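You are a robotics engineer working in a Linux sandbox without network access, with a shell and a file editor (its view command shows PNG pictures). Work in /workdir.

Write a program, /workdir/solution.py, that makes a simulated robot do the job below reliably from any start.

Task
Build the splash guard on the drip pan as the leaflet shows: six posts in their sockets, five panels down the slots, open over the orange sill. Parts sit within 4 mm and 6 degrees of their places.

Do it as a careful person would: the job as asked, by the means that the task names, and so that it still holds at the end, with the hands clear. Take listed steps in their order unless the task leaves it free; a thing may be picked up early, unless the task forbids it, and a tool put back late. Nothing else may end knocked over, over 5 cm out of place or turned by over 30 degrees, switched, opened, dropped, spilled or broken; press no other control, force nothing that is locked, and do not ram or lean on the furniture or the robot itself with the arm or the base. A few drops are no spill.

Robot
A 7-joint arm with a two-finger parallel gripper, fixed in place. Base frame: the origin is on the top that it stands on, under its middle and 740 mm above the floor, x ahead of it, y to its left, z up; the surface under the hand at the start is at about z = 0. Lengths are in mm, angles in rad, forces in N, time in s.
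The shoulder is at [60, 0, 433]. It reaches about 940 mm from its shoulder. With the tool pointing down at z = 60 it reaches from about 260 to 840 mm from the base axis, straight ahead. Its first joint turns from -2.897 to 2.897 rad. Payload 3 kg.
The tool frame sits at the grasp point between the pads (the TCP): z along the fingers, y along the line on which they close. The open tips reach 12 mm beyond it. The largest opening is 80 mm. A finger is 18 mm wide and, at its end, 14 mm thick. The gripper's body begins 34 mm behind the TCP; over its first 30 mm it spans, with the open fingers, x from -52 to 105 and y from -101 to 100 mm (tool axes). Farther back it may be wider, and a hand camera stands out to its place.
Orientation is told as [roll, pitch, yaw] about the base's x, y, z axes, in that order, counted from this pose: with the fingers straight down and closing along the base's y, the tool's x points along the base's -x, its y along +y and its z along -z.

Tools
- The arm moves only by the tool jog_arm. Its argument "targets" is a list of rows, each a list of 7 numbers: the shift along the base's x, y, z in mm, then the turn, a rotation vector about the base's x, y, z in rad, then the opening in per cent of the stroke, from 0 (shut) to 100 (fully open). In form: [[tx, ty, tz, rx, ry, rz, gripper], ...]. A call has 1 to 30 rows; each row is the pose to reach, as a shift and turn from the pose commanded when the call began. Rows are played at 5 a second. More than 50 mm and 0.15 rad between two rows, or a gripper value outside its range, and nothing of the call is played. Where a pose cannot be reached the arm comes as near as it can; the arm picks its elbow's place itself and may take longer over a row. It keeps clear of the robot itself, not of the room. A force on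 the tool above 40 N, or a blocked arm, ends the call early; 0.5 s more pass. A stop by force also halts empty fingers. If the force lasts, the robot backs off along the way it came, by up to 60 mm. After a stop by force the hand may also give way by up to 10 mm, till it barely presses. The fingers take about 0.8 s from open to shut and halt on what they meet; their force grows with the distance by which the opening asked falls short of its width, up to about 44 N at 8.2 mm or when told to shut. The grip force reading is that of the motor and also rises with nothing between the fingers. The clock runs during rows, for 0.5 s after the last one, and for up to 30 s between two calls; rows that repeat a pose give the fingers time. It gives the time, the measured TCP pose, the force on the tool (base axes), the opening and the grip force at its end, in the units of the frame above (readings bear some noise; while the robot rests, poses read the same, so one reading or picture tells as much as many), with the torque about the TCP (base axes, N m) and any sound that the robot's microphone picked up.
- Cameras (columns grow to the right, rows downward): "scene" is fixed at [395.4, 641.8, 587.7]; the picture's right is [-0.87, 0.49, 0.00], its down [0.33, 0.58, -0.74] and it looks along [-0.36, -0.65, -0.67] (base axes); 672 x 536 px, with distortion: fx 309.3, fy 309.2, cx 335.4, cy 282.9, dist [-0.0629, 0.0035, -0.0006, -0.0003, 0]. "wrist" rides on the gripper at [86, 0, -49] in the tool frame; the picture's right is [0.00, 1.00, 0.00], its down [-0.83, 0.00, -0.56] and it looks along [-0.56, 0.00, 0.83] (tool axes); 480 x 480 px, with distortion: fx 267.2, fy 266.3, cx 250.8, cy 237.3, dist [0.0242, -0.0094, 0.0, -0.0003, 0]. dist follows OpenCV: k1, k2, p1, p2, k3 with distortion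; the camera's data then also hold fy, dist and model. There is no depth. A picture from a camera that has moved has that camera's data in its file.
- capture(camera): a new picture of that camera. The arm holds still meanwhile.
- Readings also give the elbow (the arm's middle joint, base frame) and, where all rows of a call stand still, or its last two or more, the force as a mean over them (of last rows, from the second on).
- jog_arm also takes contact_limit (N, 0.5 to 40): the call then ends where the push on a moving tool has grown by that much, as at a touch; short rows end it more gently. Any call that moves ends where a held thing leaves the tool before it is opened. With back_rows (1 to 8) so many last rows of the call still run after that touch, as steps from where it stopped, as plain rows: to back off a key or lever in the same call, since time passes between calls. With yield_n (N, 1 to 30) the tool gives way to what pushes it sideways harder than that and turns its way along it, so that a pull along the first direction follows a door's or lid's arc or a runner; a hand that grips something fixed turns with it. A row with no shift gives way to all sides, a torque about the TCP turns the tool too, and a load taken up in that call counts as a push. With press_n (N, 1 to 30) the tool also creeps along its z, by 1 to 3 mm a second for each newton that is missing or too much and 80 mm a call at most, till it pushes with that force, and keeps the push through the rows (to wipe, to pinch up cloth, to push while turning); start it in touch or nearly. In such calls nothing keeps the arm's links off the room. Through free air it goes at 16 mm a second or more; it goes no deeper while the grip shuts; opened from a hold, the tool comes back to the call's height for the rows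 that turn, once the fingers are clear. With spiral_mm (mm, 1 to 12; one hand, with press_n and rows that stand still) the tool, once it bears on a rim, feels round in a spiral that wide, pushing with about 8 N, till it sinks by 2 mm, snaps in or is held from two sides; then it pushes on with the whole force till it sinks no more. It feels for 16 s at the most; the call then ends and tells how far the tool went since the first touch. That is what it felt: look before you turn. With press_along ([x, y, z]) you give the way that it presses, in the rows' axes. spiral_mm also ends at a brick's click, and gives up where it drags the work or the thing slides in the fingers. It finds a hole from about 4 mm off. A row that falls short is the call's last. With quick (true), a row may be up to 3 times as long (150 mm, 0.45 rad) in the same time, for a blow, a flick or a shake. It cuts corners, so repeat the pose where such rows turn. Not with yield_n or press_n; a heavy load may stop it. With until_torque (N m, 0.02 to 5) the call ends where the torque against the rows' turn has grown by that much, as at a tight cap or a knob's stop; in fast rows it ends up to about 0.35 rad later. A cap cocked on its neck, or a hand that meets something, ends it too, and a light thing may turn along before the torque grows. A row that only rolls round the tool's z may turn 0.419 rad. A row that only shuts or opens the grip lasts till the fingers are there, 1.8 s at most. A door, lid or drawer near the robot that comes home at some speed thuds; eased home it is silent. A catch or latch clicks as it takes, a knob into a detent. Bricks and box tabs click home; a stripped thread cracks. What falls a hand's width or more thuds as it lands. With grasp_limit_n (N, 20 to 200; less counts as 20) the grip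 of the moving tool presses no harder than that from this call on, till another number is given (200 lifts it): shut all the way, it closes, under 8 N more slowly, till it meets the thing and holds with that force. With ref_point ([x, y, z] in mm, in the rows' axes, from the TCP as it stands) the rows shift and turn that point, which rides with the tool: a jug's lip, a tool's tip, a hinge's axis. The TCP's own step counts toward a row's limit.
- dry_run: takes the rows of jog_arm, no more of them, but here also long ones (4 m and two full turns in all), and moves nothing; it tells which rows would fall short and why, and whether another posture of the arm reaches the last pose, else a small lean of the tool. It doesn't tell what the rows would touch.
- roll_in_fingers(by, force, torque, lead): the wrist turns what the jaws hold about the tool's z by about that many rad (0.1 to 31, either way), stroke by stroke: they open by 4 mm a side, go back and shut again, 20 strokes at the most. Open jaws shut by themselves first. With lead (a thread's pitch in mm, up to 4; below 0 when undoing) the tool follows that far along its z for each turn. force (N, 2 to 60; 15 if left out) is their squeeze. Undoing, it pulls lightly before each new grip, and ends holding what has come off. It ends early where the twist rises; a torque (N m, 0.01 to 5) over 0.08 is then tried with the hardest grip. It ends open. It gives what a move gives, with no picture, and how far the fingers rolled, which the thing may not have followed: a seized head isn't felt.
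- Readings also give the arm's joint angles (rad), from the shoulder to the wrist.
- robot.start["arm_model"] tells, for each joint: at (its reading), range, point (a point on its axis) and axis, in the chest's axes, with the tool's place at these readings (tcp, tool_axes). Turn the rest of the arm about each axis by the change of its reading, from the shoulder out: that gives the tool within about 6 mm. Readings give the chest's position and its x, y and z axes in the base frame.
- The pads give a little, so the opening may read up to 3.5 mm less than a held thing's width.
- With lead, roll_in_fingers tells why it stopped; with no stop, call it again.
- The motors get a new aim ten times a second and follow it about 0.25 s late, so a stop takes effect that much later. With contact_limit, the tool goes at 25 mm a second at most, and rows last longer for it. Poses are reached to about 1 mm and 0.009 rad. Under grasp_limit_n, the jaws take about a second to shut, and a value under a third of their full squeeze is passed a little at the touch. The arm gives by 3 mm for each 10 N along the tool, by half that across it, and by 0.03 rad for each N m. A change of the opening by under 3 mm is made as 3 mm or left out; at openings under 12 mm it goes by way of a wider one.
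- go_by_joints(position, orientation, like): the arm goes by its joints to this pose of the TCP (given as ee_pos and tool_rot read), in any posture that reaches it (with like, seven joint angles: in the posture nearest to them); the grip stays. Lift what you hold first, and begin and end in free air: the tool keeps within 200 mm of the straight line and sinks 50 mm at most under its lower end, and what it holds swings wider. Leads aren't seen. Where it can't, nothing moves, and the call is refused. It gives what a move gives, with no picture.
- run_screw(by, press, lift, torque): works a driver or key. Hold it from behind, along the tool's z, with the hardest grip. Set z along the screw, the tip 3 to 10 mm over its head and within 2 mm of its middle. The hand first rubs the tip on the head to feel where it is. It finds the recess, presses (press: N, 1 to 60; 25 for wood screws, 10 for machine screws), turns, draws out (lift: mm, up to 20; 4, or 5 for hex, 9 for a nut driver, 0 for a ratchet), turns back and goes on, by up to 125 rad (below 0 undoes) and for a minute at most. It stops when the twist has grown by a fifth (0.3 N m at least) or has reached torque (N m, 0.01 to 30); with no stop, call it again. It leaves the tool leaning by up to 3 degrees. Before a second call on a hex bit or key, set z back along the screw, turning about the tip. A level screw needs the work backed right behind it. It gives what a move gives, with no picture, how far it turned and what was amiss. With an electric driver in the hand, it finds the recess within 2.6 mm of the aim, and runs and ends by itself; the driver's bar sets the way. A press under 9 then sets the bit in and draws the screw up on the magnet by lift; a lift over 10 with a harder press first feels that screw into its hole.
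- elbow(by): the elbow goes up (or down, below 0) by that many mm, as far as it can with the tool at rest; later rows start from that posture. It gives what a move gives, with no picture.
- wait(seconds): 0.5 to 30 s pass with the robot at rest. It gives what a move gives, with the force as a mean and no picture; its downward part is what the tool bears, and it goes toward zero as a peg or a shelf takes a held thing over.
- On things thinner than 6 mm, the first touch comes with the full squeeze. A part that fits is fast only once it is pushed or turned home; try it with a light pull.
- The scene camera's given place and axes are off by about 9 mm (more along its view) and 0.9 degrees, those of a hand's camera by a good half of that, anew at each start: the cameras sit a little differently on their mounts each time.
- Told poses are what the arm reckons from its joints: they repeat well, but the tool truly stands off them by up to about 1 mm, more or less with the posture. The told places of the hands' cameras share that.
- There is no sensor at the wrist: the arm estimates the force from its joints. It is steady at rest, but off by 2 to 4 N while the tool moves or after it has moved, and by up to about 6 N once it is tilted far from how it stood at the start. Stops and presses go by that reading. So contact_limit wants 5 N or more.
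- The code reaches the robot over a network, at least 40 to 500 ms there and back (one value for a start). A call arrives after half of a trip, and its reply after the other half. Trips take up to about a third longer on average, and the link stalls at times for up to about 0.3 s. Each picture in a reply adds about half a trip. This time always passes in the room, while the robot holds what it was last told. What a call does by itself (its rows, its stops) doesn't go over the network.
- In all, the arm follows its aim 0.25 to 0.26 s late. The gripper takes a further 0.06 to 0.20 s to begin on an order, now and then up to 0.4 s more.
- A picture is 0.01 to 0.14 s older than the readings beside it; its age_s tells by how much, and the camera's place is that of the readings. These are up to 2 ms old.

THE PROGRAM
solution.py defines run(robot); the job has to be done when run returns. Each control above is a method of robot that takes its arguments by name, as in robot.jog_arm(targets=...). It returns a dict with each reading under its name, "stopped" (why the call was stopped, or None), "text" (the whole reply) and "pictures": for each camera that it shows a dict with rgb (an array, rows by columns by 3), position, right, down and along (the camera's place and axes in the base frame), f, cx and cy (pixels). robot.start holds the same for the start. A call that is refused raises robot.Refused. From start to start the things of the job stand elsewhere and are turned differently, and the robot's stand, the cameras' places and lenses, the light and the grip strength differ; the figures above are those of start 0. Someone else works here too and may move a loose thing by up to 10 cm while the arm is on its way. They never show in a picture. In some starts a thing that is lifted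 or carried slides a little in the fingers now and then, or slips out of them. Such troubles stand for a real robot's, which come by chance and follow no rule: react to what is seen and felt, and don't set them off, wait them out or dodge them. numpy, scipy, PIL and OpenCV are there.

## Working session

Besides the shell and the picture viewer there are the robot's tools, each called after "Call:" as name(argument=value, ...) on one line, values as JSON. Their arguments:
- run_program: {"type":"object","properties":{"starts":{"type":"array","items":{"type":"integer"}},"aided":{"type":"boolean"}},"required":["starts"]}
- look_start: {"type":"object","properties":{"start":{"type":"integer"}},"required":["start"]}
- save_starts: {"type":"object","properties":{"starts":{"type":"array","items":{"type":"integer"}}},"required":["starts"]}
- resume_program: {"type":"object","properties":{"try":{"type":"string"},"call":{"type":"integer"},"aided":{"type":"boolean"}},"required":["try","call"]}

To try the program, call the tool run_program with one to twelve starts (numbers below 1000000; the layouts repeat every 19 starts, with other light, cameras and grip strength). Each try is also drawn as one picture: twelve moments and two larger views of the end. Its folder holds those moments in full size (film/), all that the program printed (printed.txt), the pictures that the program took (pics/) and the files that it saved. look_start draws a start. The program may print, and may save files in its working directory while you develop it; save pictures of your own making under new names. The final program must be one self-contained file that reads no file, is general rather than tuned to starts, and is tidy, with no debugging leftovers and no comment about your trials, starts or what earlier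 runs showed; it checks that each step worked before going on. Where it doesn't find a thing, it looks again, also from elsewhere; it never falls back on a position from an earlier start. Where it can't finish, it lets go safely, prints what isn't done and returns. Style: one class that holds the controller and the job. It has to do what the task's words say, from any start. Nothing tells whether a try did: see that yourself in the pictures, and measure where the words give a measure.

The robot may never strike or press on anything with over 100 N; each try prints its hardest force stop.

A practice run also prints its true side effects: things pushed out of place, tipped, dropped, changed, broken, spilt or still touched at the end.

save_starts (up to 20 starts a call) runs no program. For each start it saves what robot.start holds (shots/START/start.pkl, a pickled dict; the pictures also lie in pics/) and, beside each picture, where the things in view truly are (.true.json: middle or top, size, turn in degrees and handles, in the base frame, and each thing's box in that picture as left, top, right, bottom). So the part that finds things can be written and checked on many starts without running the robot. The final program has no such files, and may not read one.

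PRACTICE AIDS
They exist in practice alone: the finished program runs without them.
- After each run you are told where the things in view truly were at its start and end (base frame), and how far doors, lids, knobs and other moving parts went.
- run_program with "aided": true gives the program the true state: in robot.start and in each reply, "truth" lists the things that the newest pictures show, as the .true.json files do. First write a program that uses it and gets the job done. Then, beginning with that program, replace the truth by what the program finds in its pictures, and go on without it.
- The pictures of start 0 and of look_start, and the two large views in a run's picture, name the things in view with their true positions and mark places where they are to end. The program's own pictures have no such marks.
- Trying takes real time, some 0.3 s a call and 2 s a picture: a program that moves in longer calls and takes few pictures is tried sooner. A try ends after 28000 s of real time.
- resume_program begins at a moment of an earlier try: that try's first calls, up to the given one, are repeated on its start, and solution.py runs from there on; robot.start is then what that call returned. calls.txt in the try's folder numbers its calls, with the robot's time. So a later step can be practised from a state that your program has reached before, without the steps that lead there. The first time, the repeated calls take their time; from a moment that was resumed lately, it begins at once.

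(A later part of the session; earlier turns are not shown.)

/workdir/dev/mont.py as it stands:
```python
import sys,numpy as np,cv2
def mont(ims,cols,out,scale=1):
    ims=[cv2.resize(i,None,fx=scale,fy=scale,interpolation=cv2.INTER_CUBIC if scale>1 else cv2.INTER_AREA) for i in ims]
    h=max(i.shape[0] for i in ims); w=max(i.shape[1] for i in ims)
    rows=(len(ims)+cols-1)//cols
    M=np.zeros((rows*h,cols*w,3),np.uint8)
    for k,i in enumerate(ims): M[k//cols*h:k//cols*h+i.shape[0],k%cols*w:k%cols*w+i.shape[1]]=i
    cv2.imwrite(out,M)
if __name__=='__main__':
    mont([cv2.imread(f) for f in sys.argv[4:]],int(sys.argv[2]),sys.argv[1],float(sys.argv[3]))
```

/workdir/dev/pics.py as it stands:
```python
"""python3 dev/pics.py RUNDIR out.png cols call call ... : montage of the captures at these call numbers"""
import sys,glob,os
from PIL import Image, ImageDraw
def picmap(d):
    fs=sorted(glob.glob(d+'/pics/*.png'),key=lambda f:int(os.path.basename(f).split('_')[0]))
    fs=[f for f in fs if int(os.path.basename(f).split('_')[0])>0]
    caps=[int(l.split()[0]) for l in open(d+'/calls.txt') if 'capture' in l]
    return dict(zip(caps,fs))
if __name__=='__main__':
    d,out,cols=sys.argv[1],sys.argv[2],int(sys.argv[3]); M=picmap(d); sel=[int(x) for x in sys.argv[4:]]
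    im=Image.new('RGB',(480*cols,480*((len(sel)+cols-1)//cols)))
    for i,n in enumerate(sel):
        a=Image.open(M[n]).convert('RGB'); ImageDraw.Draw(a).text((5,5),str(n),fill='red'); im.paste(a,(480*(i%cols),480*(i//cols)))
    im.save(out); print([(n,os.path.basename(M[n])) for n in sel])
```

```bash
cd /workdir && cat src/30_motion.py
```

```text
# ---------------------------------------------------------------- the controller and the job

class Setback(Exception):
    """A step did not work; the job may look again and retry it."""


class OutOfReach(Setback):
    """The arm has no way to where a step needs it."""


class GuardBuilder:
    """Drives the arm and builds the guard."""

    CLEAR_Z = 128.0     # nothing on the board stands higher

    def __init__(self, robot):
        self.robot = robot
        self.setbacks = (Setback, robot.Refused, ValueError, cv2.error)     # the last two: a fit that breaks down
        self.chain = arm_chain(robot.start)
        self.note(robot.start)
        self.aim = self.tool
        self.opening = min(self.width, STROKE)
        self.mount = inverse(self.tool) @ camera_frame(robot.start["pictures"]["wrist"])
        self.mount_error = np.zeros(6)
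        self.board = self.board_doubt = None
        self.pan = None
        self.calibrated = False
        self.posts, self.panels = post_kind(), panel_kind()
        self.pinched = pinched_kind(self.panels)
        self.held = None
        self.lost_at = None
        self.misses = []
        self.failed_entries = 0
        self.random = np.random.default_rng(0)

    # ------------------------------------------------------------ moving

    def note(self, reply):
        self.tool = pose(reply["ee_pos"], Rotation.from_euler("xyz", reply["tool_rot"]).as_matrix() @ DOWNWARD)
        self.joints = np.array(reply["joint angles"], float)
        self.force = np.array(reply["wrist_force"], float)
        self.width = reply["gripper_width"]
        self.stopped = reply["stopped"]

    def rows_to(self, targets, step):
        """Poses that lead from the present aim through the targets in straight lines."""
        poses, start = [], self.aim
        for target in targets:
            distance, angle = gap(start, target)
            count = max(1, math.ceil(max(distance / step, angle / 0.12)))
            poses += [between(start, target, share) for share in np.arange(1, count + 1) / count]
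            start = target
        return poses

    def as_rows(self, poses):
        return [np.r_[frame[:3, 3] - self.aim[:3, 3], turn_vector(frame[:3, :3] @ self.aim[:3, :3].T),
                      100 * self.opening / STROKE].tolist() for frame in poses]

    def shelf_room(self, joints):
        centres, radii = arm_spheres(*forward(self.chain, joints)[1:])
        return (box_distance(apply(inverse(self.board), centres), FIXTURES) - radii).min(1)

    def mind_elbow(self, poses):
        """Swings the elbow aside first if the way through these poses would bring it too near to the shelf."""
        swivels = np.linspace(-0.5, 0.5, 11)
        postures = [self.joints + np.outer(swivels, (1, 0, -1, 0, 0, 0, 0))]
        for frame in [self.tool] + poses[::-2][::-1]:
            postures.append(solve_joints(self.chain, frame[None], postures[-1], 3)[0])
        rooms = np.array([self.shelf_room(joints) for joints in postures[1:]])
        heights = forward(self.chain, postures[1])[1][:, 3, 2]
        now, best = len(swivels) // 2, (np.minimum(rooms.min(0), 22) - 10 * np.abs(swivels)).argmax()
        if rooms[:, now].min() > 8:
            return
        if rooms[:, best].min() < min(rooms[0, now] - 1, 0):
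            raise Setback("the elbow would touch the shelf")
        if best != now and abs(np.sign(np.diff(heights)).sum()) == len(swivels) - 1:
            self.note(self.robot.elbow(by=float(heights[best] - heights[now])))
        elif best != now:
            self.swing(self.aim, postures[1][best])

    def jog(self, *targets, step=35.0, **options):
        """Straight moves; tells whether they ran to their end."""
        poses = self.rows_to(targets, step)
        for first in range(0, len(poses), 30):
            batch = poses[first:first + 30]
            if self.board is not None:
                self.mind_elbow(batch)
            self.note(self.robot.jog_arm(targets=self.as_rows(batch), **options))
            distance, angle = gap(self.tool, batch[-1])
            if self.stopped or distance > (6 if options else 3) + GIVE * np.linalg.norm(self.force) or angle > 0.04:
                self.aim = self.tool
                return False
            self.aim = batch[-1]
        return True

    def glide(self, *targets, **options):
        """Straight moves through free air. If they end beside their aim, the rest is made up once."""
        settle = [targets[-1]] * 2
        if not self.jog(*targets, *settle, **options) and (self.stopped or not self.jog(*settle, **options)):
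            raise Setback(self.stopped or "the hand falls short of its aim")

    def bear_down(self, *targets, **options):
        """Moves while pressing on what lies below; the arm's aim ends as much deeper as it gives."""
        self.jog(self.aim, self.aim, *targets, step=4, press_n=9, press_along=[0, 0, -1], **options)
        self.aim = shifted(self.tool, -2.5 * UP)

    def can_jog(self, *targets):
        return not self.robot.dry_run(targets=self.as_rows(targets)).get("would fall short")

    def set_opening(self, opening):
        self.opening = opening
        self.note(self.robot.jog_arm(targets=self.as_rows([self.aim] * 2)))

    def open_wide(self):
        """Opens the fingers to their very end, in two steps: one long stroke may leave them just short of it."""
        for opening in (0, STROKE / 2, STROKE):
            self.set_opening(opening)

    def arm_clearances(self, places, axes):
        """Distances of the arm's spheres from the workplace.

        Till the board is found, the wall may stand in any direction; while it is in doubt, it may also be nearer.
        """
        centres, radii = arm_spheres(places, axes)
        if self.board is None:
            reach = np.linalg.norm((centres - self.chain.points[0])[..., :2], axis=-1)
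            local = np.stack([0 * reach, reach - 270, centres[..., 2]], -1)
            return np.minimum(box_distance(local, FIXTURES), centres[..., 2] - self.CLEAR_Z) - radii
        local = apply(inverse(self.board), centres)
        guard = apply(inverse(self.board), self.pan[:3, 3]) + GUARD_BOX
        stores = [kind.store for kind in (self.posts, self.panels) if kind.stock != [] and self.empty_seats(kind)]
        boxes = np.vstack([FIXTURES, BENCH, LEAFLET_STEPS, [guard] + stores])
        return np.hstack([box_distance(local + (0, doubt, 0), boxes) - radii for doubt in {0.0, self.board_doubt}])

    def own_clearance(self, tools, places, axes):
        """By how much the arm exceeds the distance that the robot keeps from its own body and stand."""
        hand = tools @ np.array([(0, 60, -70, 1), (0, -60, -70, 1), (0, 0, -70, 1), (*CAMERA_AT, 1), (0, 0, 0, 1)]).T
        offsets = hand[:, :3] - self.chain.points[0, :, None]
        column = np.linalg.norm(offsets[:, :2], axis=1) - (141, 141, 141, 120, 120) - 6 * (hand[:, 2] < 160)
        shoulder = np.linalg.norm(offsets, axis=1) - (210, 210, 210, 190, 260)
        wrist = places[:, 4] - places[:, 0]
        left = np.linalg.norm(wrist + np.array([0, -65, 0, 0, 0, 60, 0]) @ axes, axis=1) - 168
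        right = np.linalg.norm(wrist + np.array([0, 107, 10, 0, -16, 80, 0]) @ axes, axis=1) - 101
        mast = np.linalg.norm(arm_spheres(places, axes)[0][..., :2] - MAST_AT, axis=2) - 112
        low = np.abs(tools[:, :3] @ np.array([(0, 85, -45, 1), (0, -85, -45, 1), (95, 0, -40, 1)]).T)
        stand = (low - np.array([[150], [192], [118]])).max(1)
        return np.minimum.reduce([column.min(1), shoulder.min(1), left, 2 * right, mast.min(1), 4 * stand.min(1)])

    def rate_paths(self, paths, extra):
        """For each straight path into free air: the costs of a spread of postures, and their joints at its end."""
        extra = np.broadcast_to(extra, len(paths))
        open_paths = np.isfinite(extra) | (np.arange(len(paths)) == 0)
        costs, joints = self.rate_postures(np.array(paths)[open_paths])
        rows = np.cumsum(open_paths) - 1
        return costs[rows] + extra[:, None], joints[rows]

    def rate_postures(self, paths):
        seeds = np.array([np.vstack([seed_joints(self.chain, path[0]), self.joints]) for path in paths])
        joints, cost = seeds.reshape(-1, 7), 0.0
        for k in range(paths.shape[1]):
            previous = joints
            joints, miss = solve_joints(self.chain, np.repeat(paths[:, k], seeds.shape[1], 0), joints, 5 if k else 22)
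            tools, places, axes = forward(self.chain, joints)
            room, own_room = self.arm_clearances(places, axes).min(1), self.own_clearance(tools, places, axes)
            margin = np.minimum(joints - self.chain.low, self.chain.high - joints).min(1)
            here = (np.maximum(60 - room, 0) / 20) ** 2 + (np.maximum(0.3 - margin, 0) / 0.12) ** 2
            here += (np.maximum(1.0 - joints[:, 3], 0) / 0.2) ** 2
            here += (np.maximum(620 - places[:, 3, 2], 0) / 150) ** 2 + np.abs(joints[:, 4]) / 2
            here += (np.maximum(22 - own_room, 0) / 10) ** 2
            if k:
                here += (np.abs(joints - previous).max(1) / 0.35) ** 2
            bad = (miss > 1.5) | (room < 15) | (margin < 0.03) | (own_room < 0)
            cost = np.maximum(cost, np.where(bad, np.inf, here))
        cost = cost + 0.35 * np.abs(joints - self.joints).max(1) + 0.1 * np.abs(joints - self.joints).sum(1)
        return cost.reshape(seeds.shape[:2]), joints.reshape(seeds.shape)

    def swing_faults(self, starts, ends):
        """For moves by the joints: by how many mm each comes too near to something, and the room at its end.

        Where room is short at either end of a move, it has to grow steadily from there till it suffices.
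        """
        shares = np.linspace(0, 1, 15)[:, None, None]
        tools, places, axes = forward(self.chain, (starts + shares * (ends - starts)).reshape(-1, 7))
        hull = np.vstack([[(x, y, z) for x in (-32, 32) for y in (-102, 102) for z in (-34, -110)],
                          [(105, 0, -34), (0, 54, 12), (0, -54, 12)]]
                         + ([apply(self.held.frame, self.held.kind.corners)] if self.held else []))
        points = np.einsum("nij,kj->nki", tools[:, :3, :3], hull) + tools[:, None, :3, 3]
        rooms = [*self.arm_clearances(places, axes).T - 15, self.own_clearance(tools, places, axes),
                 points[..., 2].min(1) - self.CLEAR_Z]
        if self.board is not None:
            local = apply(inverse(self.board), points)
            beside = np.maximum(np.abs(local[..., 0]) - LEAFLET[-1, 0], local[..., 2] - LEAFLET[-1, 2])
            ahead = 0.88 * (np.interp(local[..., 2], LEAFLET[[0, -1], 2], LEAFLET[[0, -1], 1]) - local[..., 1])
            rooms += [np.maximum(beside, ahead).min(1) - 15, box_distance(local, FIXTURES).min(1) - 25]
        rooms = np.stack(rooms).reshape(len(rooms), len(shares), -1)
        places = tools[:, :3, 3].reshape(len(shares), -1, 3)
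        sag = np.minimum(places[0, :, 2], places[-1, :, 2]) - places[..., 2].min(0) - 35
        stray = np.linalg.norm(places - places[0] - shares * (places[-1] - places[0]), axis=2).max(0) - 160
        gained = np.minimum(np.maximum.accumulate(rooms, 1), np.maximum.accumulate(rooms[:, ::-1], 1)[:, ::-1])
        faults = np.maximum.reduce([(np.minimum(gained, 0) - rooms).max((0, 1)) - 2, sag, stray, np.zeros_like(sag)])
        return faults, rooms[:, -1].min(0)

    def halfway_postures(self, start, end, count):
        """Postures scattered between two others, most with the hand on a raised arc round the column."""
        shares, wildness = self.random.uniform(0.25, 0.75, (count, 1)), np.linspace(0.05, 1, count)[:, None]
        seeds = start + shares * (end - start)
        seeds += wildness * self.random.normal(0, (0.6, 0.4, 0.6, 0.4, 0.6, 0.4, 0.3), (count, 7))
        first, last = forward(self.chain, np.array([start, end]))[0]
        column = self.chain.points[0] * (1, 1, 0)
        polar = [(math.atan2(y, x), math.hypot(x, y), z) for x, y, z in (first[:3, 3] - column, last[:3, 3] - column)]
        scatter = wildness * self.random.uniform((-0.3, -130, -20), (0.3, 130, 160), (count, 3))
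        bearing, radius, height = ((1 - shares) * polar[0] + shares * polar[1] + scatter).T
        targets = forward(self.chain, seeds)[0]
        pointing = (1 - shares) * first[:3, 2] + shares * last[:3, 2]
        targets[:, :3, :3] = turn(turn_between(targets[:, :3, 2], pointing)) @ targets[:, :3, :3]
        targets[:, :3, 3] = column + radius[:, None] * heading(bearing) + height[:, None] * UP
        postures = solve_joints(self.chain, targets, seeds, 6)[0]
        postures[::4] = seeds[::4]
        return np.clip(postures, self.chain.low + (0.15, 0.4, 0.15, 0.5, 0.15, 0.1, 0.1),
                       self.chain.high - (0.15, 0.4, 0.15, 0.1, 0.15, 1.3, 0.1))

    def route(self, start, end, depth=3):
        """Postures that lead clear of everything from one posture to another, or None."""
        if self.swing_faults(start[None], end[None])[0][0] == 0:
            return [end]
        if depth == 0:
            return None
        vias = self.halfway_postures(start, end, 300)
        lean = 1 + forward(self.chain, vias)[0][:, 2, 2]
        first, room = self.swing_faults(np.broadcast_to(start, vias.shape), vias)
        second, _ = self.swing_faults(vias, np.broadcast_to(end, vias.shape))
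        length = np.linalg.norm(vias - start, axis=1) + np.linalg.norm(vias - end, axis=1) + 3 * lean
        risk = (first + second) / 10 + 3 * (first + second > 0) + np.maximum(40 - room, 0) / 40
        cost = np.where(room > 8, length + risk, np.inf)
        for k in np.argsort(cost)[:2]:
            outward = np.isfinite(cost[k]) and self.route(start, vias[k], depth - 1)
            onward = outward and self.route(vias[k], end, depth - 1)
            if onward:
                return outward + onward
        return None

    def tool_at(self, joints):
        return forward(self.chain, joints[None])[0][0]

    def back_off(self):
        """Ends a move that was stopped: goes a little way back towards where it began."""
        reason, origin, self.aim = self.stopped, self.aim, self.tool
        self.jog(between(self.tool, origin, min(1, 60 / (gap(self.tool, origin)[0] + 1))))
        raise Setback(reason)

    def swing(self, target, joints, splits=3):
        """One move by the joints, made in halves if it is long or refused; tells whether it got to that posture."""
        if np.abs(joints - self.joints)[:6].max() < 1.3:
            angles = Rotation.from_matrix(target[:3, :3] @ DOWNWARD).as_euler("xyz")
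            try:
                self.note(self.robot.go_by_joints(position=target[:3, 3].tolist(), orientation=angles.tolist(),
                                                  like=joints.tolist()))
            except self.robot.Refused:
                splits -= 1
            else:
                if self.stopped:
                    self.back_off()
                self.aim = target
                return np.abs(joints - self.joints).max() < 0.35
        halfway = (self.joints + joints) / 2
        return splits > 0 and self.swing(self.tool_at(halfway), halfway, splits) and self.swing(target, joints, splits)

    def travel(self, target, joints):
        """Goes through free air to the target, in the posture given; tells whether it got there."""
        for _ in range(3):
            postures = self.route(self.joints, joints)
            if postures and all(self.swing(self.tool_at(via), via) for via in postures[:-1]):
                return self.swing(target, joints)
        return False

    def path_costs(self, paths, extra):
        """What each path costs in its best posture, with its extra cost."""
        return self.rate_paths(paths, extra)[0].min(1)

    def travel_to_best(self, paths, extra=0.0):
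        """Goes to the free end of the cheapest path and tells which one that is."""
        costs, joints = self.rate_paths(paths, extra)
        for _ in range(10):
            k, seed = np.unravel_index(costs.argmin(), costs.shape)
            if not np.isfinite(costs[k, seed]):
                break
            if self.travel(paths[k][-1], joints[k, seed]) and (len(paths[k]) == 1 or self.can_jog(*paths[k][-2::-1])):
                return k
            costs[k] += np.where(np.abs(joints[k] - joints[k, seed]).max(1) < 0.6, np.inf, 2.0)
        raise OutOfReach("no posture of the arm gets there")

    def seat(self, kind, number):
        return self.pan @ kind.seats[number]

    def empty_seats(self, kind):
        return [number for number in range(len(kind.seats)) if number not in kind.placed]

    def standing_parts(self, kind):
        return (kind.stock or []) + [self.seat(kind, number) for number in kind.placed]

    def obstacles(self, without=None):
        """Points on everything tall that the hand has to keep clear of, but for the part that stands at without."""
        parts = [apply(frame, kind.points) for kind in (self.posts, self.panels) for frame in self.standing_parts(kind)
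                 if without is None or np.linalg.norm((frame - without)[:2, 3]) > 10]
        return np.vstack([apply(self.board, LEAFLET), apply(self.pan, SILL)] + parts)

    def ground_under(self, points):
        """The height of the bench, the board or the pan under each point."""
        local = apply(inverse(self.board), points)[..., None, :2]
        over = ((local > GROUND[:, 0, :2]) & (local < GROUND[:, 1, :2])).all(-1)
        apothem = (apply(inverse(self.pan), points) @ heading((np.arange(6) + 0.5) * np.pi / 3).T).max(-1)
        pan = np.select([apothem < PAN_INSIDE, apothem < PAN_OUTSIDE], [PAN_FLOOR_Z, RIM_Z], 0.0)
        return np.maximum((over * GROUND[:, 1, 2]).max(-1), pan)

    def ground_room(self, frame, points):
        """How far these points of the frame keep above the ground."""
        points = apply(frame, points)
        return (points[:, 2] - self.ground_under(points)).min()

    def crowding(self, tools, without=None, opening=28.0):
        """A cost for how near the hand comes to things in each of these poses."""
        points, boxes = self.obstacles(without), np.vstack([HAND_BOXES, [finger_box(opening)]])
        room = np.array([min(box_distance(apply(inverse(tool), points), boxes).min(),
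                             self.ground_room(tool, HAND_POINTS),
                             box_distance(apply(inverse(self.board) @ tool, HAND_POINTS), FIXTURES[-1:]).min() - 25)
                         for tool in tools])
        return np.where(room < 3, np.inf, (np.maximum(18 - room, 0) / 8) ** 2)

    def rise(self, kind, part, tool):
        """How far the hand has to lift the part to be above everything on the board."""
        return self.CLEAR_Z + 8 - np.vstack([apply(tool, HAND_POINTS), apply(part, kind.corners)])[:, 2].min()

    def lift_path(self, kind, part, grasp):
        """Poses from a grip that draw the part out and lift it into free air, clear of the robot's column."""
        tool = part @ grasp
        free = shifted(tool, 30 * (part[:3, 2] if part[2, 2] > 0.6 else UP))
        offset = (tool[:3, 3] - self.chain.points[0]) * (1, 1, 0)
        away = offset * max(300 / np.linalg.norm(offset) - 1, 0)
        rise = self.rise(kind, part, tool) - (free[2, 3] - tool[2, 3])
        return [tool, free] + [shifted(free, share * (away + UP * rise)) for share in (0.4, 0.7, 1.0)]

    def seat_path(self, kind, seat, held):
        """Poses from the seat up: to just over its mouth, to where the camera sees it, into free air; and a cost.

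        Where the hand has no room at the seat itself, the path begins as much higher as the part may drop.
        """
        tool = seat @ inverse(held)
        costs = self.crowding([shifted(tool, UP * drop) for drop in kind.drops], seat) + np.sqrt(kind.drops)
        outward = seat[:3, 1] * np.sign(seat[:3, 1] @ (seat[:3, 3] - self.chain.points[0]))
        aside = kind.step_aside * outward - kind.step_back * tool[:3, 2] * (1, 1, 0)
        return [shifted(tool, UP * kind.drops[costs.argmin()]), shifted(tool, UP * (kind.entry + 7)),
                shifted(tool, aside + UP * kind.hover),
                shifted(tool, aside + UP * max(118, self.rise(kind, seat, tool)))], costs.min()

    # ------------------------------------------------------------ looking

    def look(self):
        view = make_view(self.robot.capture(camera="wrist")["pictures"]["wrist"], self.mount, self.mount_error)
        self.tool = view.tool
        return view

    def look_at_scene(self):
        return make_view(self.robot.capture(camera="scene")["pictures"]["scene"])

    def look_from(self, eye, yaws, tilt=0.0):
        """A picture with the hand camera at eye(yaw), for whichever of the yaws suits the arm best."""
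        tools = [hand_pose((0, 0, 0), yaw, tilt) for yaw in yaws]
        tools = [shifted(tool, eye(yaw) - tool[:3, :3] @ CAMERA_AT) for tool, yaw in zip(tools, yaws)]
        self.travel_to_best([[tool] for tool in tools], 0.0 if self.board is None else self.crowding(tools))
        return self.look()

    def views_of(self, point, height, lead, yaws=ALL_ROUND):
        """Up to three pictures of the point from that much higher and that much short of it, from different sides."""
        for _ in range(3):
            try:
                view = self.look_from(lambda yaw: point + height * UP - lead * heading(yaw), yaws)
            except OutOfReach:
                return
            yield view
            yaws = yaws[heading(yaws) @ view.tool[:3, 0] > -0.6]
            if not len(yaws):
                return

    def overviews(self):
        """Pairs of pictures in which to look for the kit: as the arm stands, then with the hand looking round."""
        yield [self.look(), self.look_at_scene()]
        centre = self.chain.points[0] * (1, 1, 0) + 320 * UP
        for bearing in (-0.4, 0.4, -1.1):
            yield [self.look_from(lambda yaw: centre + 230 * heading(yaw), [bearing]), self.look_at_scene()]

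    def find_board(self):
        """Finds the board by the posts in its holder, first roughly and then from close by."""
        self.board, self.board_doubt = None, 40.0
        for views in self.overviews():
            holder, share = search_holder(views, (450, -50), 550)
            if share > 0.55:
                is_reversed = holder[:3, 3] @ holder[:3, 1] < 0
                self.board = holder @ upright((0, 0, 0), np.pi * is_reversed) @ pose(-HOLDER_AT)
                for _ in range(3):
                    self.pan = self.board @ pose(PAN_AT)
                    if not self.board_doubt:
                        return
                    self.survey_holder()
                self.board = None
        raise Setback("the kit is not to be seen")

    def calibrate(self):
        """Finds how the hand camera sits on its mount, by rolling the wrist over the pan."""
        middle = self.pan[:3, 3] * (1, 1, 0)
        bearing = math.atan2(*(middle - self.chain.points[0])[1::-1])
        if self.width < STROKE - 1:
            self.set_opening(STROKE)
        self.travel_to_best([[hand_pose(middle + 250 * UP, bearing + turned)] for turned in (-0.8, -0.4, 0.0)])
        views = [self.look()]
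        for roll in np.linspace(self.joints[6], max(self.joints[6] - 3.6, self.chain.low[6] + 0.1), 4)[1:]:
            joints = np.r_[self.joints[:6], roll]
            self.travel(self.tool_at(joints), joints)
            views.append(self.look())
        pans = [pan for pan in (search_pan(view, middle, 320, 8, least=3) for view in views) if pan is not None]
        fitted = fit_mount(views, pans[-1] if pans else self.pan)
        if fitted is None:
            raise Setback("the views of the pan do not agree")
        self.mount_error, pan = fitted
        self.pan = upright(np.r_[pan[:2, 3], RIM_Z], yaw_of(pan))
        self.calibrated = True
```

```bash
cd /workdir && python3 dev/pics.py runs/082_start1045 /tmp/a.png 4 77 81 86 91 94 96 106 120 126 128 142 144
```

```text
[(77, '095_wrist.png'), (81, '100_wrist.png'), (86, '106_wrist.png'), (91, '112_wrist.png'), (94, '115_wrist.png'), (96, '118_wrist.png'), (106, '129_wrist.png'), (120, '145_wrist.png'), (126, '152_wrist.png'), (128, '154_wrist.png'), (142, '171_wrist.png'), (144, '173_wrist.png')]
```

View /tmp/a.png

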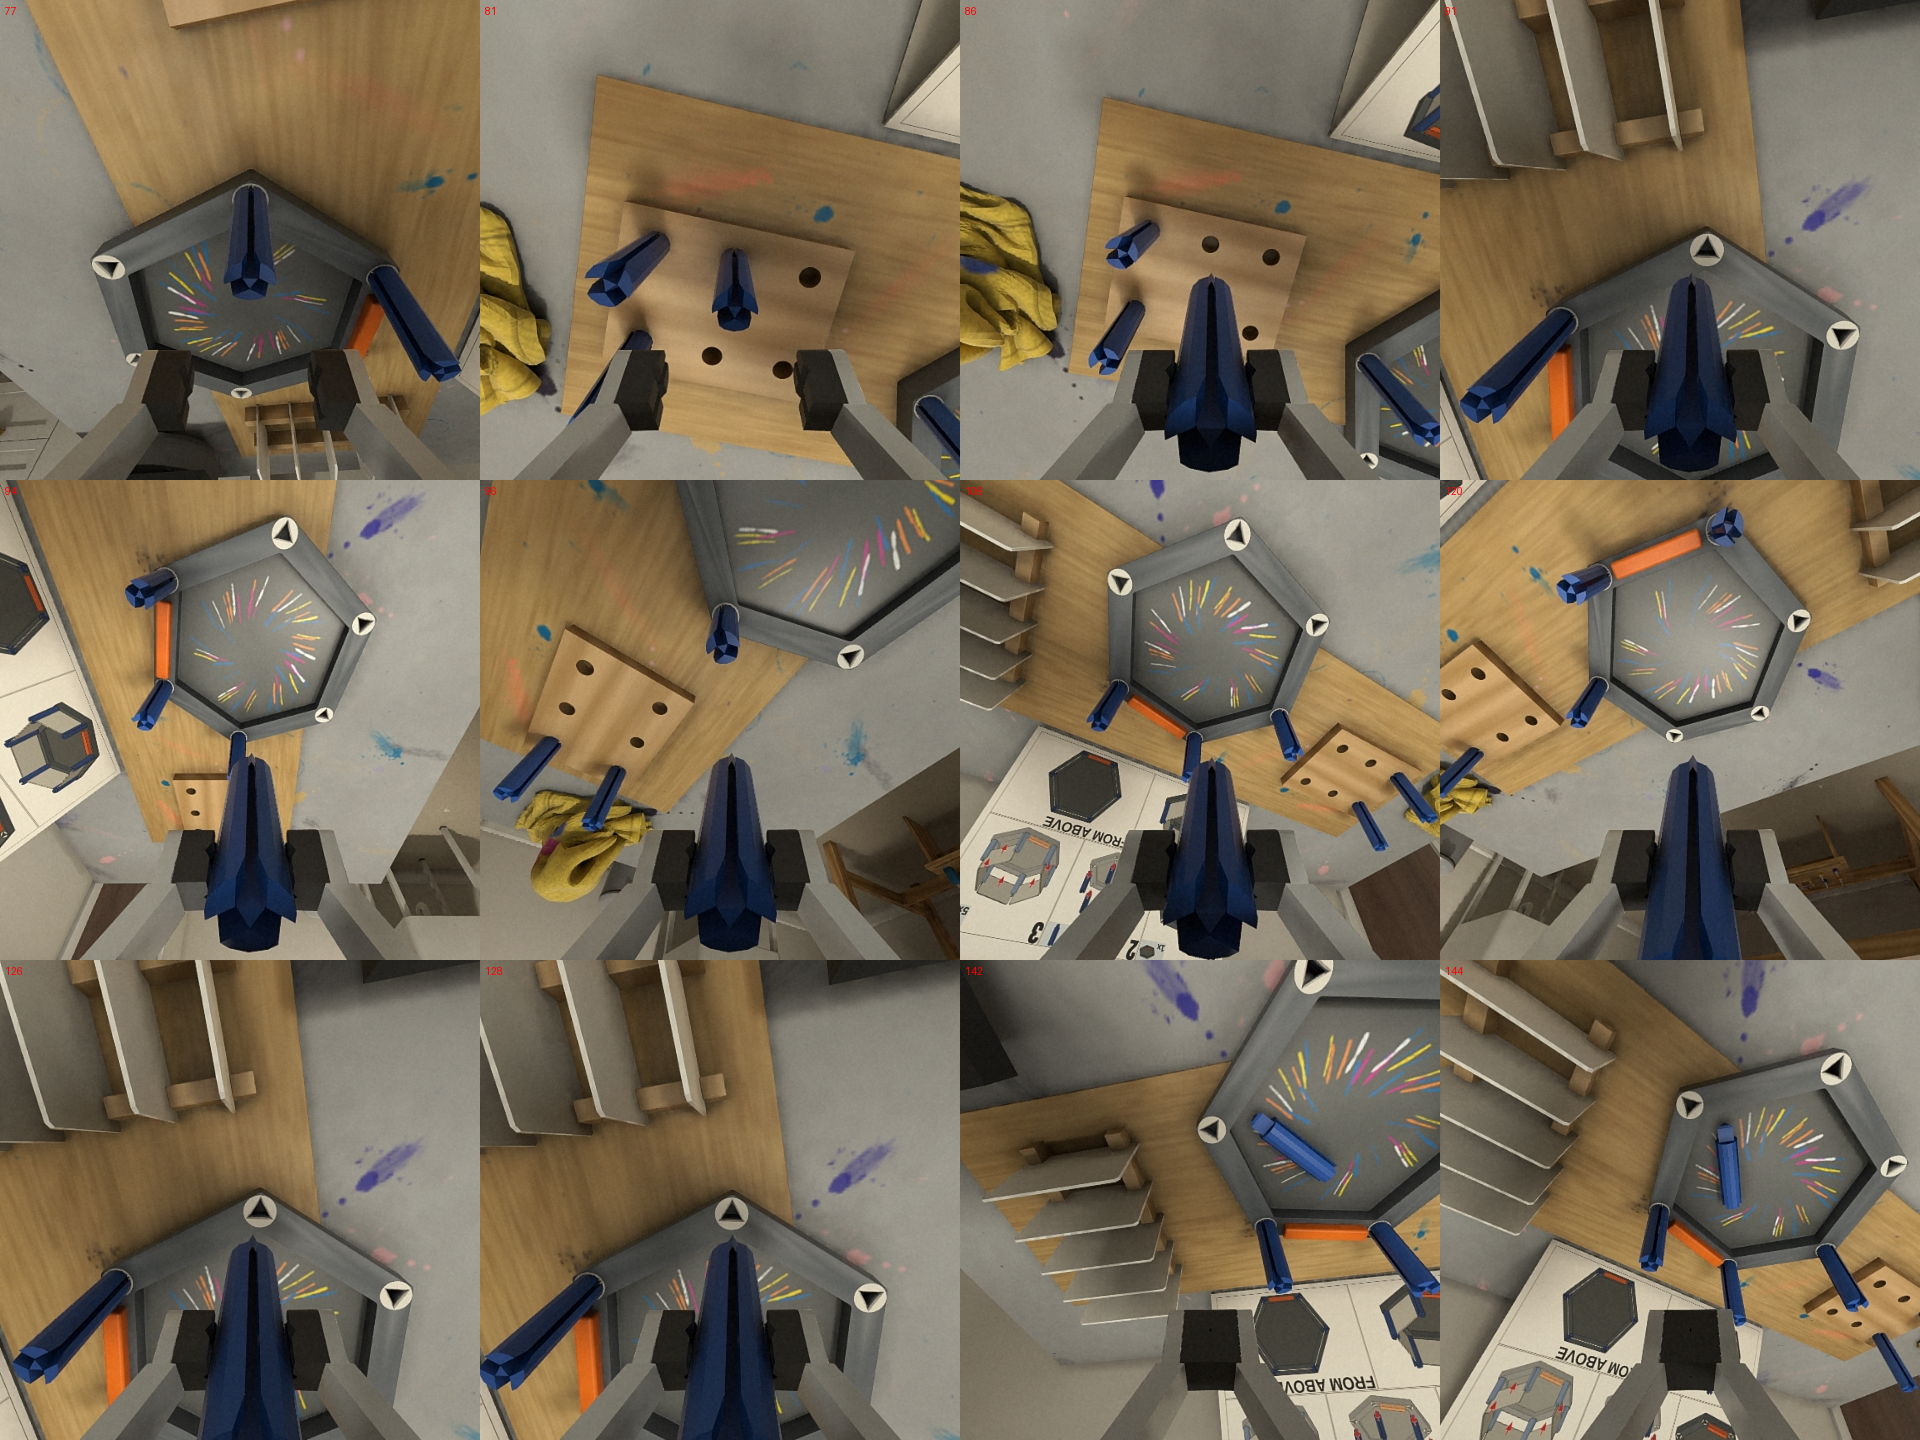

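```bash
cd /workdir && cat src/20_vision.py; cat dev/un.py
```

```text
# ---------------------------------------------------------------- pictures

def camera_frame(picture):
    axes = np.c_[picture["right"], picture["down"], picture["along"]]
    return pose(picture["position"], Rotation.from_matrix(axes).as_matrix())


def make_view(picture, mount=np.eye(4), mount_error=np.zeros(6)):
    """A picture with the frames of its camera and of what carries it, and the channels that tell the parts apart."""
    rgb, told = picture["rgb"].astype(np.float32), camera_frame(picture)
    fx, fy = picture["f"], picture.get("fy", picture["f"])
    matrix = np.array([[fx, 0, picture["cx"]], [0, fy, picture["cy"]], [0, 0, 1]])
    red, green, blue = np.moveaxis(rgb, 2, 0)
    is_blue = ((blue > 1.25 * red + 4) & (blue > 1.15 * green + 2)).astype(np.float32)
    return Record(told=told, frame=nudged(told, mount_error), tool=told @ inverse(mount), matrix=matrix,
                  distortion=np.array(picture.get("dist", np.zeros(5)), float), rgb=rgb, gray=rgb.mean(2),
                  blue=blue - 0.75 * red, white=np.log(0.7 * blue + 0.3 * green + 10),
                  pale=np.log(blue + 10) - 0.55 * np.log(red + 10) - 0.5 * is_blue, is_blue=is_blue,
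                  is_orange=((red > 1.55 * green + 6) & (red > 2.2 * blue) & (red > 60)).astype(np.float32))


def project(view, points):
    local = (np.asarray(points, float) - view.frame[:3, 3]) @ view.frame[:3, :3]
    depth = np.maximum(local[..., 2], 1e-3)
    x, y = local[..., 0] / depth, local[..., 1] / depth
    r2 = np.minimum(x * x + y * y, 3.0)
    k1, k2, p1, p2, k3 = view.distortion
    radial = 1 + r2 * (k1 + r2 * (k2 + r2 * k3))
    u = x * radial + 2 * p1 * x * y + p2 * (r2 + 2 * x * x)
    v = y * radial + p1 * (r2 + 2 * y * y) + 2 * p2 * x * y
    return np.stack([view.matrix[0, 0] * u + view.matrix[0, 2], view.matrix[1, 1] * v + view.matrix[1, 2]], -1)


def in_picture(view, pixels, border=3):
    size = np.array(view.gray.shape[::-1])
    return ((pixels > border) & (pixels < size - 1 - border)).all(-1)


def sample(image, pixels):
    """The image's values at a table of pixels."""
    pixels = pixels.astype(np.float32)
    return cv2.remap(image, pixels[..., 0], pixels[..., 1], cv2.INTER_LINEAR, borderMode=cv2.BORDER_REPLICATE)


def plan_grid(frame, half_x, half_y, step):
    """Points of the frame's x-y plane, laid out as a picture."""
    x, y = np.meshgrid(np.arange(-half_x, half_x + step / 2, step), np.arange(-half_y, half_y + step / 2, step))
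    return apply(frame, np.stack([x, y, np.zeros_like(x)], -1))


def rectify(view, image, grid):
    """The image as it lies on the grid's points, and where it covers them."""
    pixels = project(view, grid)
    return sample(image, pixels), in_picture(view, pixels, 1)


def match(image, template, floor):
    """Normalised correlation at each pixel; the floor keeps flat regions from scoring."""
    template = (template - template.mean()) / template.std()
    mean = cv2.blur(image, template.shape[::-1])
    variance = np.maximum(cv2.blur(image * image, template.shape[::-1]) - mean * mean, 0)
    return cv2.filter2D(image, -1, (template / template.size).astype(np.float32)) / np.sqrt(variance + floor ** 2)


def peaks(score, spacing, least, most):
    """The best local maxima, as (row, column)."""
    score, found = score.copy(), []
    while len(found) < most and score.max() > least:
        row, column = np.unravel_index(score.argmax(), score.shape)
        found.append((row, column))
        cv2.circle(score, (int(column), int(row)), int(spacing), -1, -1)
    return found


def outline(points, tangents, outwards):
    """Samples of an edge: where it is, how it runs and which way leads from its bright side to its dark side."""
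    return np.stack(np.broadcast_arrays(points, tangents, outwards), -2).reshape(-1, 3, 3).astype(float)


def segment(a, b, outward, count):
    a, b = np.asarray(a, float), np.asarray(b, float)
    return outline(a + np.outer((np.arange(count) + 0.5) / count, b - a), (b - a) / np.linalg.norm(b - a), outward)


def arc(radius, angles, height=0.0):
    return outline(radius * heading(angles) + UP * height, heading(np.asarray(angles) + np.pi / 2), heading(angles))


def moved(frame, edge):
    edge = edge @ frame[:3, :3].T
    edge[:, 0] += frame[:3, 3]
    return edge


def edge_means(values, edges):
    """From rows of values for the samples of all the edges, the mean over each edge."""
    counts = np.array([len(edge) for edge in edges])
    return np.add.reduceat(values, np.cumsum(counts) - counts, axis=1) / counts


def find_edges(view, image, edge, reach, contrast):
    """Where the picture shows each sample of the edge: pixels, normals and which were found.

    In an image of several channels any change of colour counts, whichever side is the brighter.
    """
    pixels = project(view, edge[:, 0])
    run = project(view, edge[:, 0] + 0.1 * edge[:, 1]) - pixels
    normals = run[:, ::-1] * (1, -1) / (np.linalg.norm(run, axis=1, keepdims=True) + 1e-9)
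    side = ((project(view, edge[:, 0] + 0.1 * edge[:, 2]) - pixels) * normals).sum(1, keepdims=True)
    normals = np.where(side < 0, -normals, normals)
    offsets = np.arange(-reach - 1.5, reach + 1.6, 0.25)
    profile = sample(image, pixels[:, None] + offsets[:, None] * normals[:, None])
    drop = -4 * ndimage.gaussian_filter1d(profile, 2.5, axis=1, order=1, mode="nearest")
    if image.ndim == 3:
        drop = np.sqrt((drop ** 2).mean(2))
    best = 6 + (drop * (1 - 0.4 * (offsets / reach) ** 2))[:, 6:-6].argmax(1)
    rows = np.arange(len(edge))
    for _ in range(3):
        best += (drop[rows, best + 1] > drop[rows, best]).astype(int) - (drop[rows, best - 1] > drop[rows, best])
    before, peak, after = drop[rows, best - 1], drop[rows, best], drop[rows, best + 1]
    bend = np.minimum(before - 2 * peak + after, -1e-6)
    offset = offsets[best] + 0.25 * np.clip(0.5 * (before - after) / bend, -1, 1)
    pixels = pixels + offset[:, None] * normals
    return pixels, normals, (peak > contrast) & (np.abs(offset) < reach) & in_picture(view, pixels)


def fit_edges(view, image, edge, frame, spread, reaches, contrast=2.0):
    """Moves the frame till its edge lies on the picture's.

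    spread tells how far each of its six freedoms is expected to be off. Returns the frame and, for each
    sample of the edge, whether the picture bears it out.
    """
    spread = np.r_[spread, 0.3]
    change = np.zeros(7)
    for reach in reaches:
        pixels, normals, found = find_edges(view, image, moved(nudged(frame, change * spread), edge), reach, contrast)

        def misses(trial):
            seen = project(view, apply(nudged(frame, trial * spread), edge[:, 0]))
            return ((seen - pixels) * normals).sum(1) + trial[6] * spread[6]

        def residuals(trial):
            miss = misses(trial)[found] / 0.5
            scale = max(reach / 2, 1.0)
            return np.r_[np.sign(miss) * scale * np.sqrt(np.log1p((miss / scale) ** 2)), trial]

        change = least_squares(residuals, change, max_nfev=12).x
    return nudged(frame, change * spread), found & (np.abs(misses(change)) < 0.9)


# ---------------------------------------------------------------- the pan
# Its frame lies in the middle of the rim's plane; socket k is at k * 60 degrees, the sill between sockets 5 and 0.

SOCKETS = [upright(SOCKET_CIRCLE * heading(k * np.pi / 3), k * np.pi / 3) for k in range(6)]
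SOCKET_PLACES = np.array([socket[:3, 3] for socket in SOCKETS])
SILL = np.linspace(SOCKET_PLACES[5], SOCKET_PLACES[0], 12)[2:-2] + 14 * UP
DISC_SAMPLES = 32
DISCS = np.concatenate([moved(socket, arc(DISC_RADIUS, np.arange(DISC_SAMPLES) * 2 * np.pi / DISC_SAMPLES))
                        for socket in SOCKETS])


def disc_scores(view, grid, step):
    """How much each grid point looks like a white disc with a dark hole."""
    flat, covered = rectify(view, np.log(view.gray + 10), grid)
    radius = np.linalg.norm(plan_grid(pose(), 16, 16, step), axis=2)
    template = cv2.GaussianBlur(((radius < DISC_RADIUS) & (radius > 7)).astype(np.float32), (0, 0), 1.5 / step)
    return match(flat, template, 0.12) * covered


def sill_scores(view, frame):
    """For each side of the pan, the share of it that is orange."""
    shares = np.linspace(0.25, 0.75, 9)[:, None, None]
    points = SOCKET_PLACES * (1 - shares) + np.roll(SOCKET_PLACES, 1, 0) * shares + 10 * UP
    pixels = project(view, apply(frame, points))
    return (sample(cv2.dilate(view.is_orange, np.ones((3, 3))), pixels) * in_picture(view, pixels)).mean(0)


def search_pan(view, centre, half, slack, least):
    """The pan's rough frame from its sill and at least that many sockets, or posts in them; or None."""
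    step = 2.0
    grid = plan_grid(pose((centre[0], centre[1], RIM_Z)), half, half, step)
    score = disc_scores(view, grid, step)
    found = [(grid[spot], score[spot]) for spot in peaks(score, 20 / step, 0.3, 40)]
    tops = spot_post_tops(view, (centre[0], centre[1], RIM_Z + POST_BODY), half, 16, 1.5)
    found += [(top[:3, 3] - POST_BODY * UP, mark) for top, mark in tops]
    if len(found) < least:
        return None
    places, marks = map(np.array, zip(*found))
    best, best_mark = None, 0.0
    for a in places:
        for b in places[np.abs(np.linalg.norm(places - a, axis=1) - SOCKET_CIRCLE) < slack]:
            yaw = math.atan2(*(b - a)[1::-1]) - 2 * np.pi / 3
            frame = upright((a + b) / 2 - SOCKET_CIRCLE * math.cos(np.pi / 6) * heading(yaw + np.pi / 6), yaw)
            distances = np.linalg.norm(apply(frame, SOCKET_PLACES)[:, None] - places, axis=2)
            near, nearest = distances.min(1) < 1.5 * slack, distances.argmin(1)
            if near.sum() < least:
                continue
            frame = align(SOCKET_PLACES[near], places[nearest[near]])
            sill = sill_scores(view, frame)
            mark = marks[nearest[near]].sum() + 2 * sill.max()
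            if sill.max() > 0.5 and mark > best_mark:
                best, best_mark = frame @ upright((0, 0, 0), sill.argmax() * np.pi / 3), mark
    return best


def align(model, seen, weights=None):
    """The upright frame that lays the model's points on those seen."""
    middles = [np.average(points, 0, weights) for points in (model, seen)]
    a, b = (model - middles[0]) @ (1, 1j, 0), (seen - middles[1]) @ (1, 1j, 0)
    yaw = np.angle(np.average(b * a.conj(), weights=weights))
    return upright(middles[1] - turn(UP * yaw) @ middles[0], yaw)


def spot_sockets(view, frame, half):
    """The sockets that show near where the frame has them: their numbers and pixels."""
    numbers, pixels = [], []
    for k, socket in enumerate(SOCKETS):
        grid = plan_grid(frame @ socket, half + 16, half + 16, 1.0)
        score = disc_scores(view, grid, 1.0)[16:-16, 16:-16]
        for spot in peaks(score, 1, 0.45, 1):
            pixel = project(view, grid[16:-16, 16:-16][spot])
            if in_picture(view, pixel, 8):
                numbers.append(k)
                pixels.append(pixel)
    return numbers, np.array(pixels).reshape(-1, 2)


def disc_samples(numbers):
    return DISCS.reshape(6, DISC_SAMPLES, 3, 3)[list(numbers)].reshape(-1, 3, 3)


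FINGER_TIPS = np.concatenate([segment((9, side * 42, FINGER_TIP), (9, side * 49, FINGER_TIP), (0, 0, -1), 30)
                              for side in (-1, 1)])


def fit_mount(views, frame):
    """The hand camera's mounting error and the pan's frame, from views of the sockets and the open fingers."""
    spread = np.array([6, 6, 10, 0.012, 0.012, 0.012, 50, 50, 0.05, 0.004, 0.004, 0.3, 0.3, 3.0])
    spotted = [spot_sockets(view, frame, 26) for view in views]
    sights = [(view, numbers, pixels) for view, (numbers, pixels) in zip(views, spotted) if len(numbers) >= 2]
    if len(sights) < 3:
        return None

    def place(trial):
        for view in views:
            view.frame = nudged(view.told, trial[:6] * spread[:6])
        return nudged(frame, trial[6:12] * spread[6:12])

    def centre_misses(trial):
        pan = place(trial)
        return np.concatenate([(project(view, apply(pan, SOCKET_PLACES[numbers])) - pixels).ravel()
                               for view, numbers, pixels in sights] + [0.5 * trial])

    def edges(trial):
        """Each edge with its view, its image, and by how many pixels it seems shifted."""
        pan, (bloom, tip_shift) = place(trial), trial[12:] * spread[12:]
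        return ([(view, view.gray, moved(pan, disc_samples(numbers)), bloom) for view, numbers, _ in sights]
                + [(views[0], fingers, moved(views[0].tool, FINGER_TIPS), tip_shift)])

    def edge_misses(trial):
        misses = [((project(view, edge[:, 0]) - pixels) * normals).sum(1)[found] + shift
                  for (view, _, edge, shift), (pixels, normals, found) in zip(edges(trial), seen)]
        return np.concatenate(misses + [0.3 * trial])

    fingers = np.mean([view.gray for view in views], 0)
    change = least_squares(centre_misses, np.zeros(len(spread)), loss="soft_l1").x
    for tip_reach, loss in ((15.0, "soft_l1"), (4.0, "cauchy")):
        seen = [find_edges(view, image, edge, tip_reach if image is fingers else 2.5, 3.0)
                for view, image, edge, _ in edges(change)]
        result = least_squares(edge_misses, change, loss=loss, f_scale=0.4)
        change = result.x
    if np.percentile(np.abs(result.fun), 75) > 0.7:
        return None
    return change[:6] * spread[:6], place(change)


# ---------------------------------------------------------------- posts
# A post's frame lies in the middle of its top, z up along it, x through one of its three slots.

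THIRDS = [upright((0, 0, 0), k * 2 * np.pi / 3) for k in range(3)]


def post_top_outline():
    lip = math.sqrt(POST_RADIUS ** 2 - NOTCH_HALF ** 2)
    first = math.asin(NOTCH_HALF / POST_RADIUS) + 0.12
    third = np.concatenate([arc(POST_RADIUS - 0.1, np.linspace(first, 2 * np.pi / 3 - first, 10)),
                            segment((4, NOTCH_HALF, 0), (lip - 0.7, NOTCH_HALF, 0), (0, -1, 0), 6),
                            segment((4, -NOTCH_HALF, 0), (lip - 0.7, -NOTCH_HALF, 0), (0, 1, 0), 6),
                            segment((CORE_RADIUS, -2, 0), (CORE_RADIUS, 2, 0), (1, 0, 0), 3)])
    return np.concatenate([moved(frame, third) for frame in THIRDS])


POST_TOP = post_top_outline()


def post_top_template(yaw, step):
    points = plan_grid(upright((0, 0, 0), -yaw), 14, 14, step)
    depth = POST_RADIUS - np.linalg.norm(points, axis=2)
    for frame in THIRDS:
        local = apply(frame, points)
        depth = np.minimum(depth, np.maximum(CORE_RADIUS - local[..., 0], np.abs(local[..., 1]) - NOTCH_HALF))
    return np.clip(0.5 + depth / (1.5 * step), 0, 1)


def spot_post_tops(view, centre, half, most, step=1.0):
    """Frames and marks of the post tops that show at the centre's height around it, best first."""
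    grid = plan_grid(pose(centre), half + 14, half + 14, step)
    flat, covered = rectify(view, np.maximum(view.blue, 0), grid)
    yaws = np.arange(20) * np.pi / 30
    scores = np.array([match(flat, post_top_template(yaw, step), 4.0) for yaw in yaws]) * covered
    inner = round(14 / step)
    scores, grid = scores[:, inner:-inner, inner:-inner], grid[inner:-inner, inner:-inner]
    best = scores.max(0)
    return [(upright(grid[spot], yaws[scores[:, spot[0], spot[1]].argmax()]), best[spot])
            for spot in peaks(best, 24 / step, 0.5, most)]


def fit_post_top(view, frame):
    """The top's exact frame at the given height, and the share of its outline that shows."""
    frame, borne = fit_edges(view, view.blue, POST_TOP, frame, (3, 3, 0.01, 1e-4, 1e-4, 0.2), (3.0, 2.0, 1.5), 1.5)
    return frame, borne.mean()


def search_holder(views, centre, half):
    """The frame of the holder's grid of posts (x either way along it) and the share of them that shows blue."""
    step = 6.0
    grid = plan_grid(pose((centre[0], centre[1], 0)), half, half, step)
    blue, seen = 0.0, 0.5
    for view in views:
        for height in (40, 56, 72, 88, 104):
            flat, covered = rectify(view, cv2.blur(view.is_blue, (3, 3)), grid + height * UP)
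            blue, seen = blue + flat * covered, seen + covered
    columns = (blue / seen).astype(np.float32)
    best = (0.0, None)
    for yaw in np.arange(0, np.pi, np.pi / 60):
        offsets = HOLDER_GRID @ turn(UP * yaw)[:2, :2].T / step
        score = np.mean([ndimage.shift(columns, -offset[::-1], order=1) for offset in offsets], 0)
        if score.max() > best[0]:
            best = (score.max(), upright(grid[np.unravel_index(score.argmax(), score.shape)], yaw))
    return best[1], best[0]


"""helpers for unaided runs (pictures + json only)"""
exec(open('/workdir/dev/ld.py').read())
import json
from pics import picmap
def upic(f):
    p=json.load(open(f[:-4]+'.json')); p['rgb']=cv2.imread(f)[:,:,::-1].copy(); return p
def umount(start):
    s=pickle.load(open(f'/workdir/shots/{start}/start.pkl','rb'))
    return inverse(tool_of(s))@camera_frame(s['pictures']['wrist'])
def ucalib(d,mount,pan):
    M=picmap(d); V={n:make_view(upic(M[n]),mount) for n in M if n<45 and 'wrist' in M[n]}
    ns=sorted(V)
    for i in range(len(ns)-3):
        q=[V[n] for n in ns[i:i+4]]
        if max(np.linalg.norm(v.tool[:3,3]-q[0].tool[:3,3]) for v in q)<8: return fit_mount(q,pan)
```

```bash
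cd /workdir && cat dev/pics.py dev/ld.py; ls runs/082_start1045/pics | sed -n 220,330p | grep png | tr '\n' ' '; python3 dev/pics.py runs/082_start1045 /tmp/a.png 4 98 100 103 104 108 110 112 116 117 118 122 130
```

```text
"""python3 dev/pics.py RUNDIR out.png cols call call ... : montage of the captures at these call numbers"""
import sys,glob,os
from PIL import Image, ImageDraw
def picmap(d):
    fs=sorted(glob.glob(d+'/pics/*.png'),key=lambda f:int(os.path.basename(f).split('_')[0]))
    fs=[f for f in fs if int(os.path.basename(f).split('_')[0])>0]
    caps=[int(l.split()[0]) for l in open(d+'/calls.txt') if 'capture' in l]
    return dict(zip(caps,fs))
if __name__=='__main__':
    d,out,cols=sys.argv[1],sys.argv[2],int(sys.argv[3]); M=picmap(d); sel=[int(x) for x in sys.argv[4:]]
    im=Image.new('RGB',(480*cols,480*((len(sel)+cols-1)//cols)))
    for i,n in enumerate(sel):
        a=Image.open(M[n]).convert('RGB'); ImageDraw.Draw(a).text((5,5),str(n),fill='red'); im.paste(a,(480*(i%cols),480*(i//cols)))
    im.save(out); print([(n,os.path.basename(M[n])) for n in sel])
import pickle,sys,glob
sys.path.insert(0,'/workdir/dev')
from mont import mont
exec(''.join(open(f).read() for f in sorted(glob.glob('/workdir/src/[12]*.py'))))
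np.set_printoptions(suppress=True,precision=2,linewidth=200)
def tool_of(r): return pose(r["ee_pos"], Rotation.from_euler("xyz", r["tool_rot"]).as_matrix() @ DOWNWARD)
def rundir(run,start=None): return glob.glob(f'/workdir/runs/{int(run):03d}_start{"*" if start is None else start}')[0]
def load(run,start=None):
    L=pickle.load(open(rundir(run,start)+'/log.pkl','rb'))
    for _,_,r in L:
        for p in (r.get('pictures') or {}).values():
            if p['rgb'].ndim<3: p['rgb']=cv2.imdecode(p['rgb'],1)
    return L
def mount_of(run,start=None):
    l=[l for l in open(rundir(run,start)+'/printed.txt') if l.startswith('mount')][0]
    return np.array(eval(l[l.index('['):l.index(']')+1]))
def shots(L):
    out={}; last=L[0][2]
    for n,(name,kw,r) in enumerate(L):
        if 'ee_pos' in r: last=r
        if name=='capture': out[n]=(r['pictures'][kw['camera']],tool_of(last),last['gripper_width'],r.get('truth'))
    return out
def bgr(pic,g=1.3): return np.clip(pic['rgb'][:,:,::-1].astype(float)*g,0,255).astype(np.uint8).copy()

def mnt(L): return inverse(tool_of(L[0][2]))@camera_frame(L[0][2]['pictures']['wrist'])
def calib(run,start):
    """mount error and pan by the present fit_mount, on the run's first four wrist views after the start"""
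    L=load(run,start); S=shots(L); l=[l for l in open(rundir(run,start)+'/printed.txt') if l.startswith('mount')][0]
    w=l[l.index(']')+1:].replace('[','').replace(']','').split(); pan=upright([float(x) for x in w[:3]],np.radians(float(w[3])))
    n0=[n for n in S if n+6 in S and n+2 in S and n+4 in S and abs(L[n-1][2]['joint angles'][0]-L[n+5][2]['joint angles'][0])<0.3][0]
    return fit_mount([make_view(S[n][0],mnt(L)) for n in range(n0,n0+7,2)],pan)
1174_wrist.png 1176_wrist.png 1178_wrist.png 1180_wrist.png 1183_wrist.png 1185_wrist.png 1187_wrist.png 1189_wrist.png 118_wrist.png 1191_wrist.png 1193_wrist.png 1195_wrist.png 1197_wrist.png 1199_wrist.png 1202_wrist.png 1204_wrist.png 1206_wrist.png 1208_wrist.png 120_wrist.png 1210_wrist.png 1213_wrist.png 1215_wrist.png 1217_wrist.png 1219_wrist.png 1221_wrist.png 1223_wrist.png 1225_wrist.png 1227_wrist.png 1229_wrist.png 122_wrist.png 1231_wrist.png 1233_wrist.png 1235_wrist.png 1237_wrist.png 1239_wrist.png 1241_wrist.png 1245_wrist.png 1248_wrist.png 1250_wrist.png 1252_wrist.png 1254_wrist.png 1256_wrist.png 1258_wrist.png 1260_wrist.png 1262_wrist.png 1264_wrist.png 1266_wrist.png 1269_wrist.png 1271_wrist.png 1273_wrist.png 1275_wrist.png 1277_wrist.png 1280_wrist.png 1283_wrist.png 1285_wrist.png 1287_wrist.png Traceback (most recent call last):
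  File "/workdir/dev/pics.py", line 13, in <module>
    a=Image.open(M[n]).convert('RGB'); ImageDraw.Draw(a).text((5,5),str(n),fill='red'); im.paste(a,(480*(i%cols),480*(i//cols)))
                 ~^^^
KeyError: 103
```

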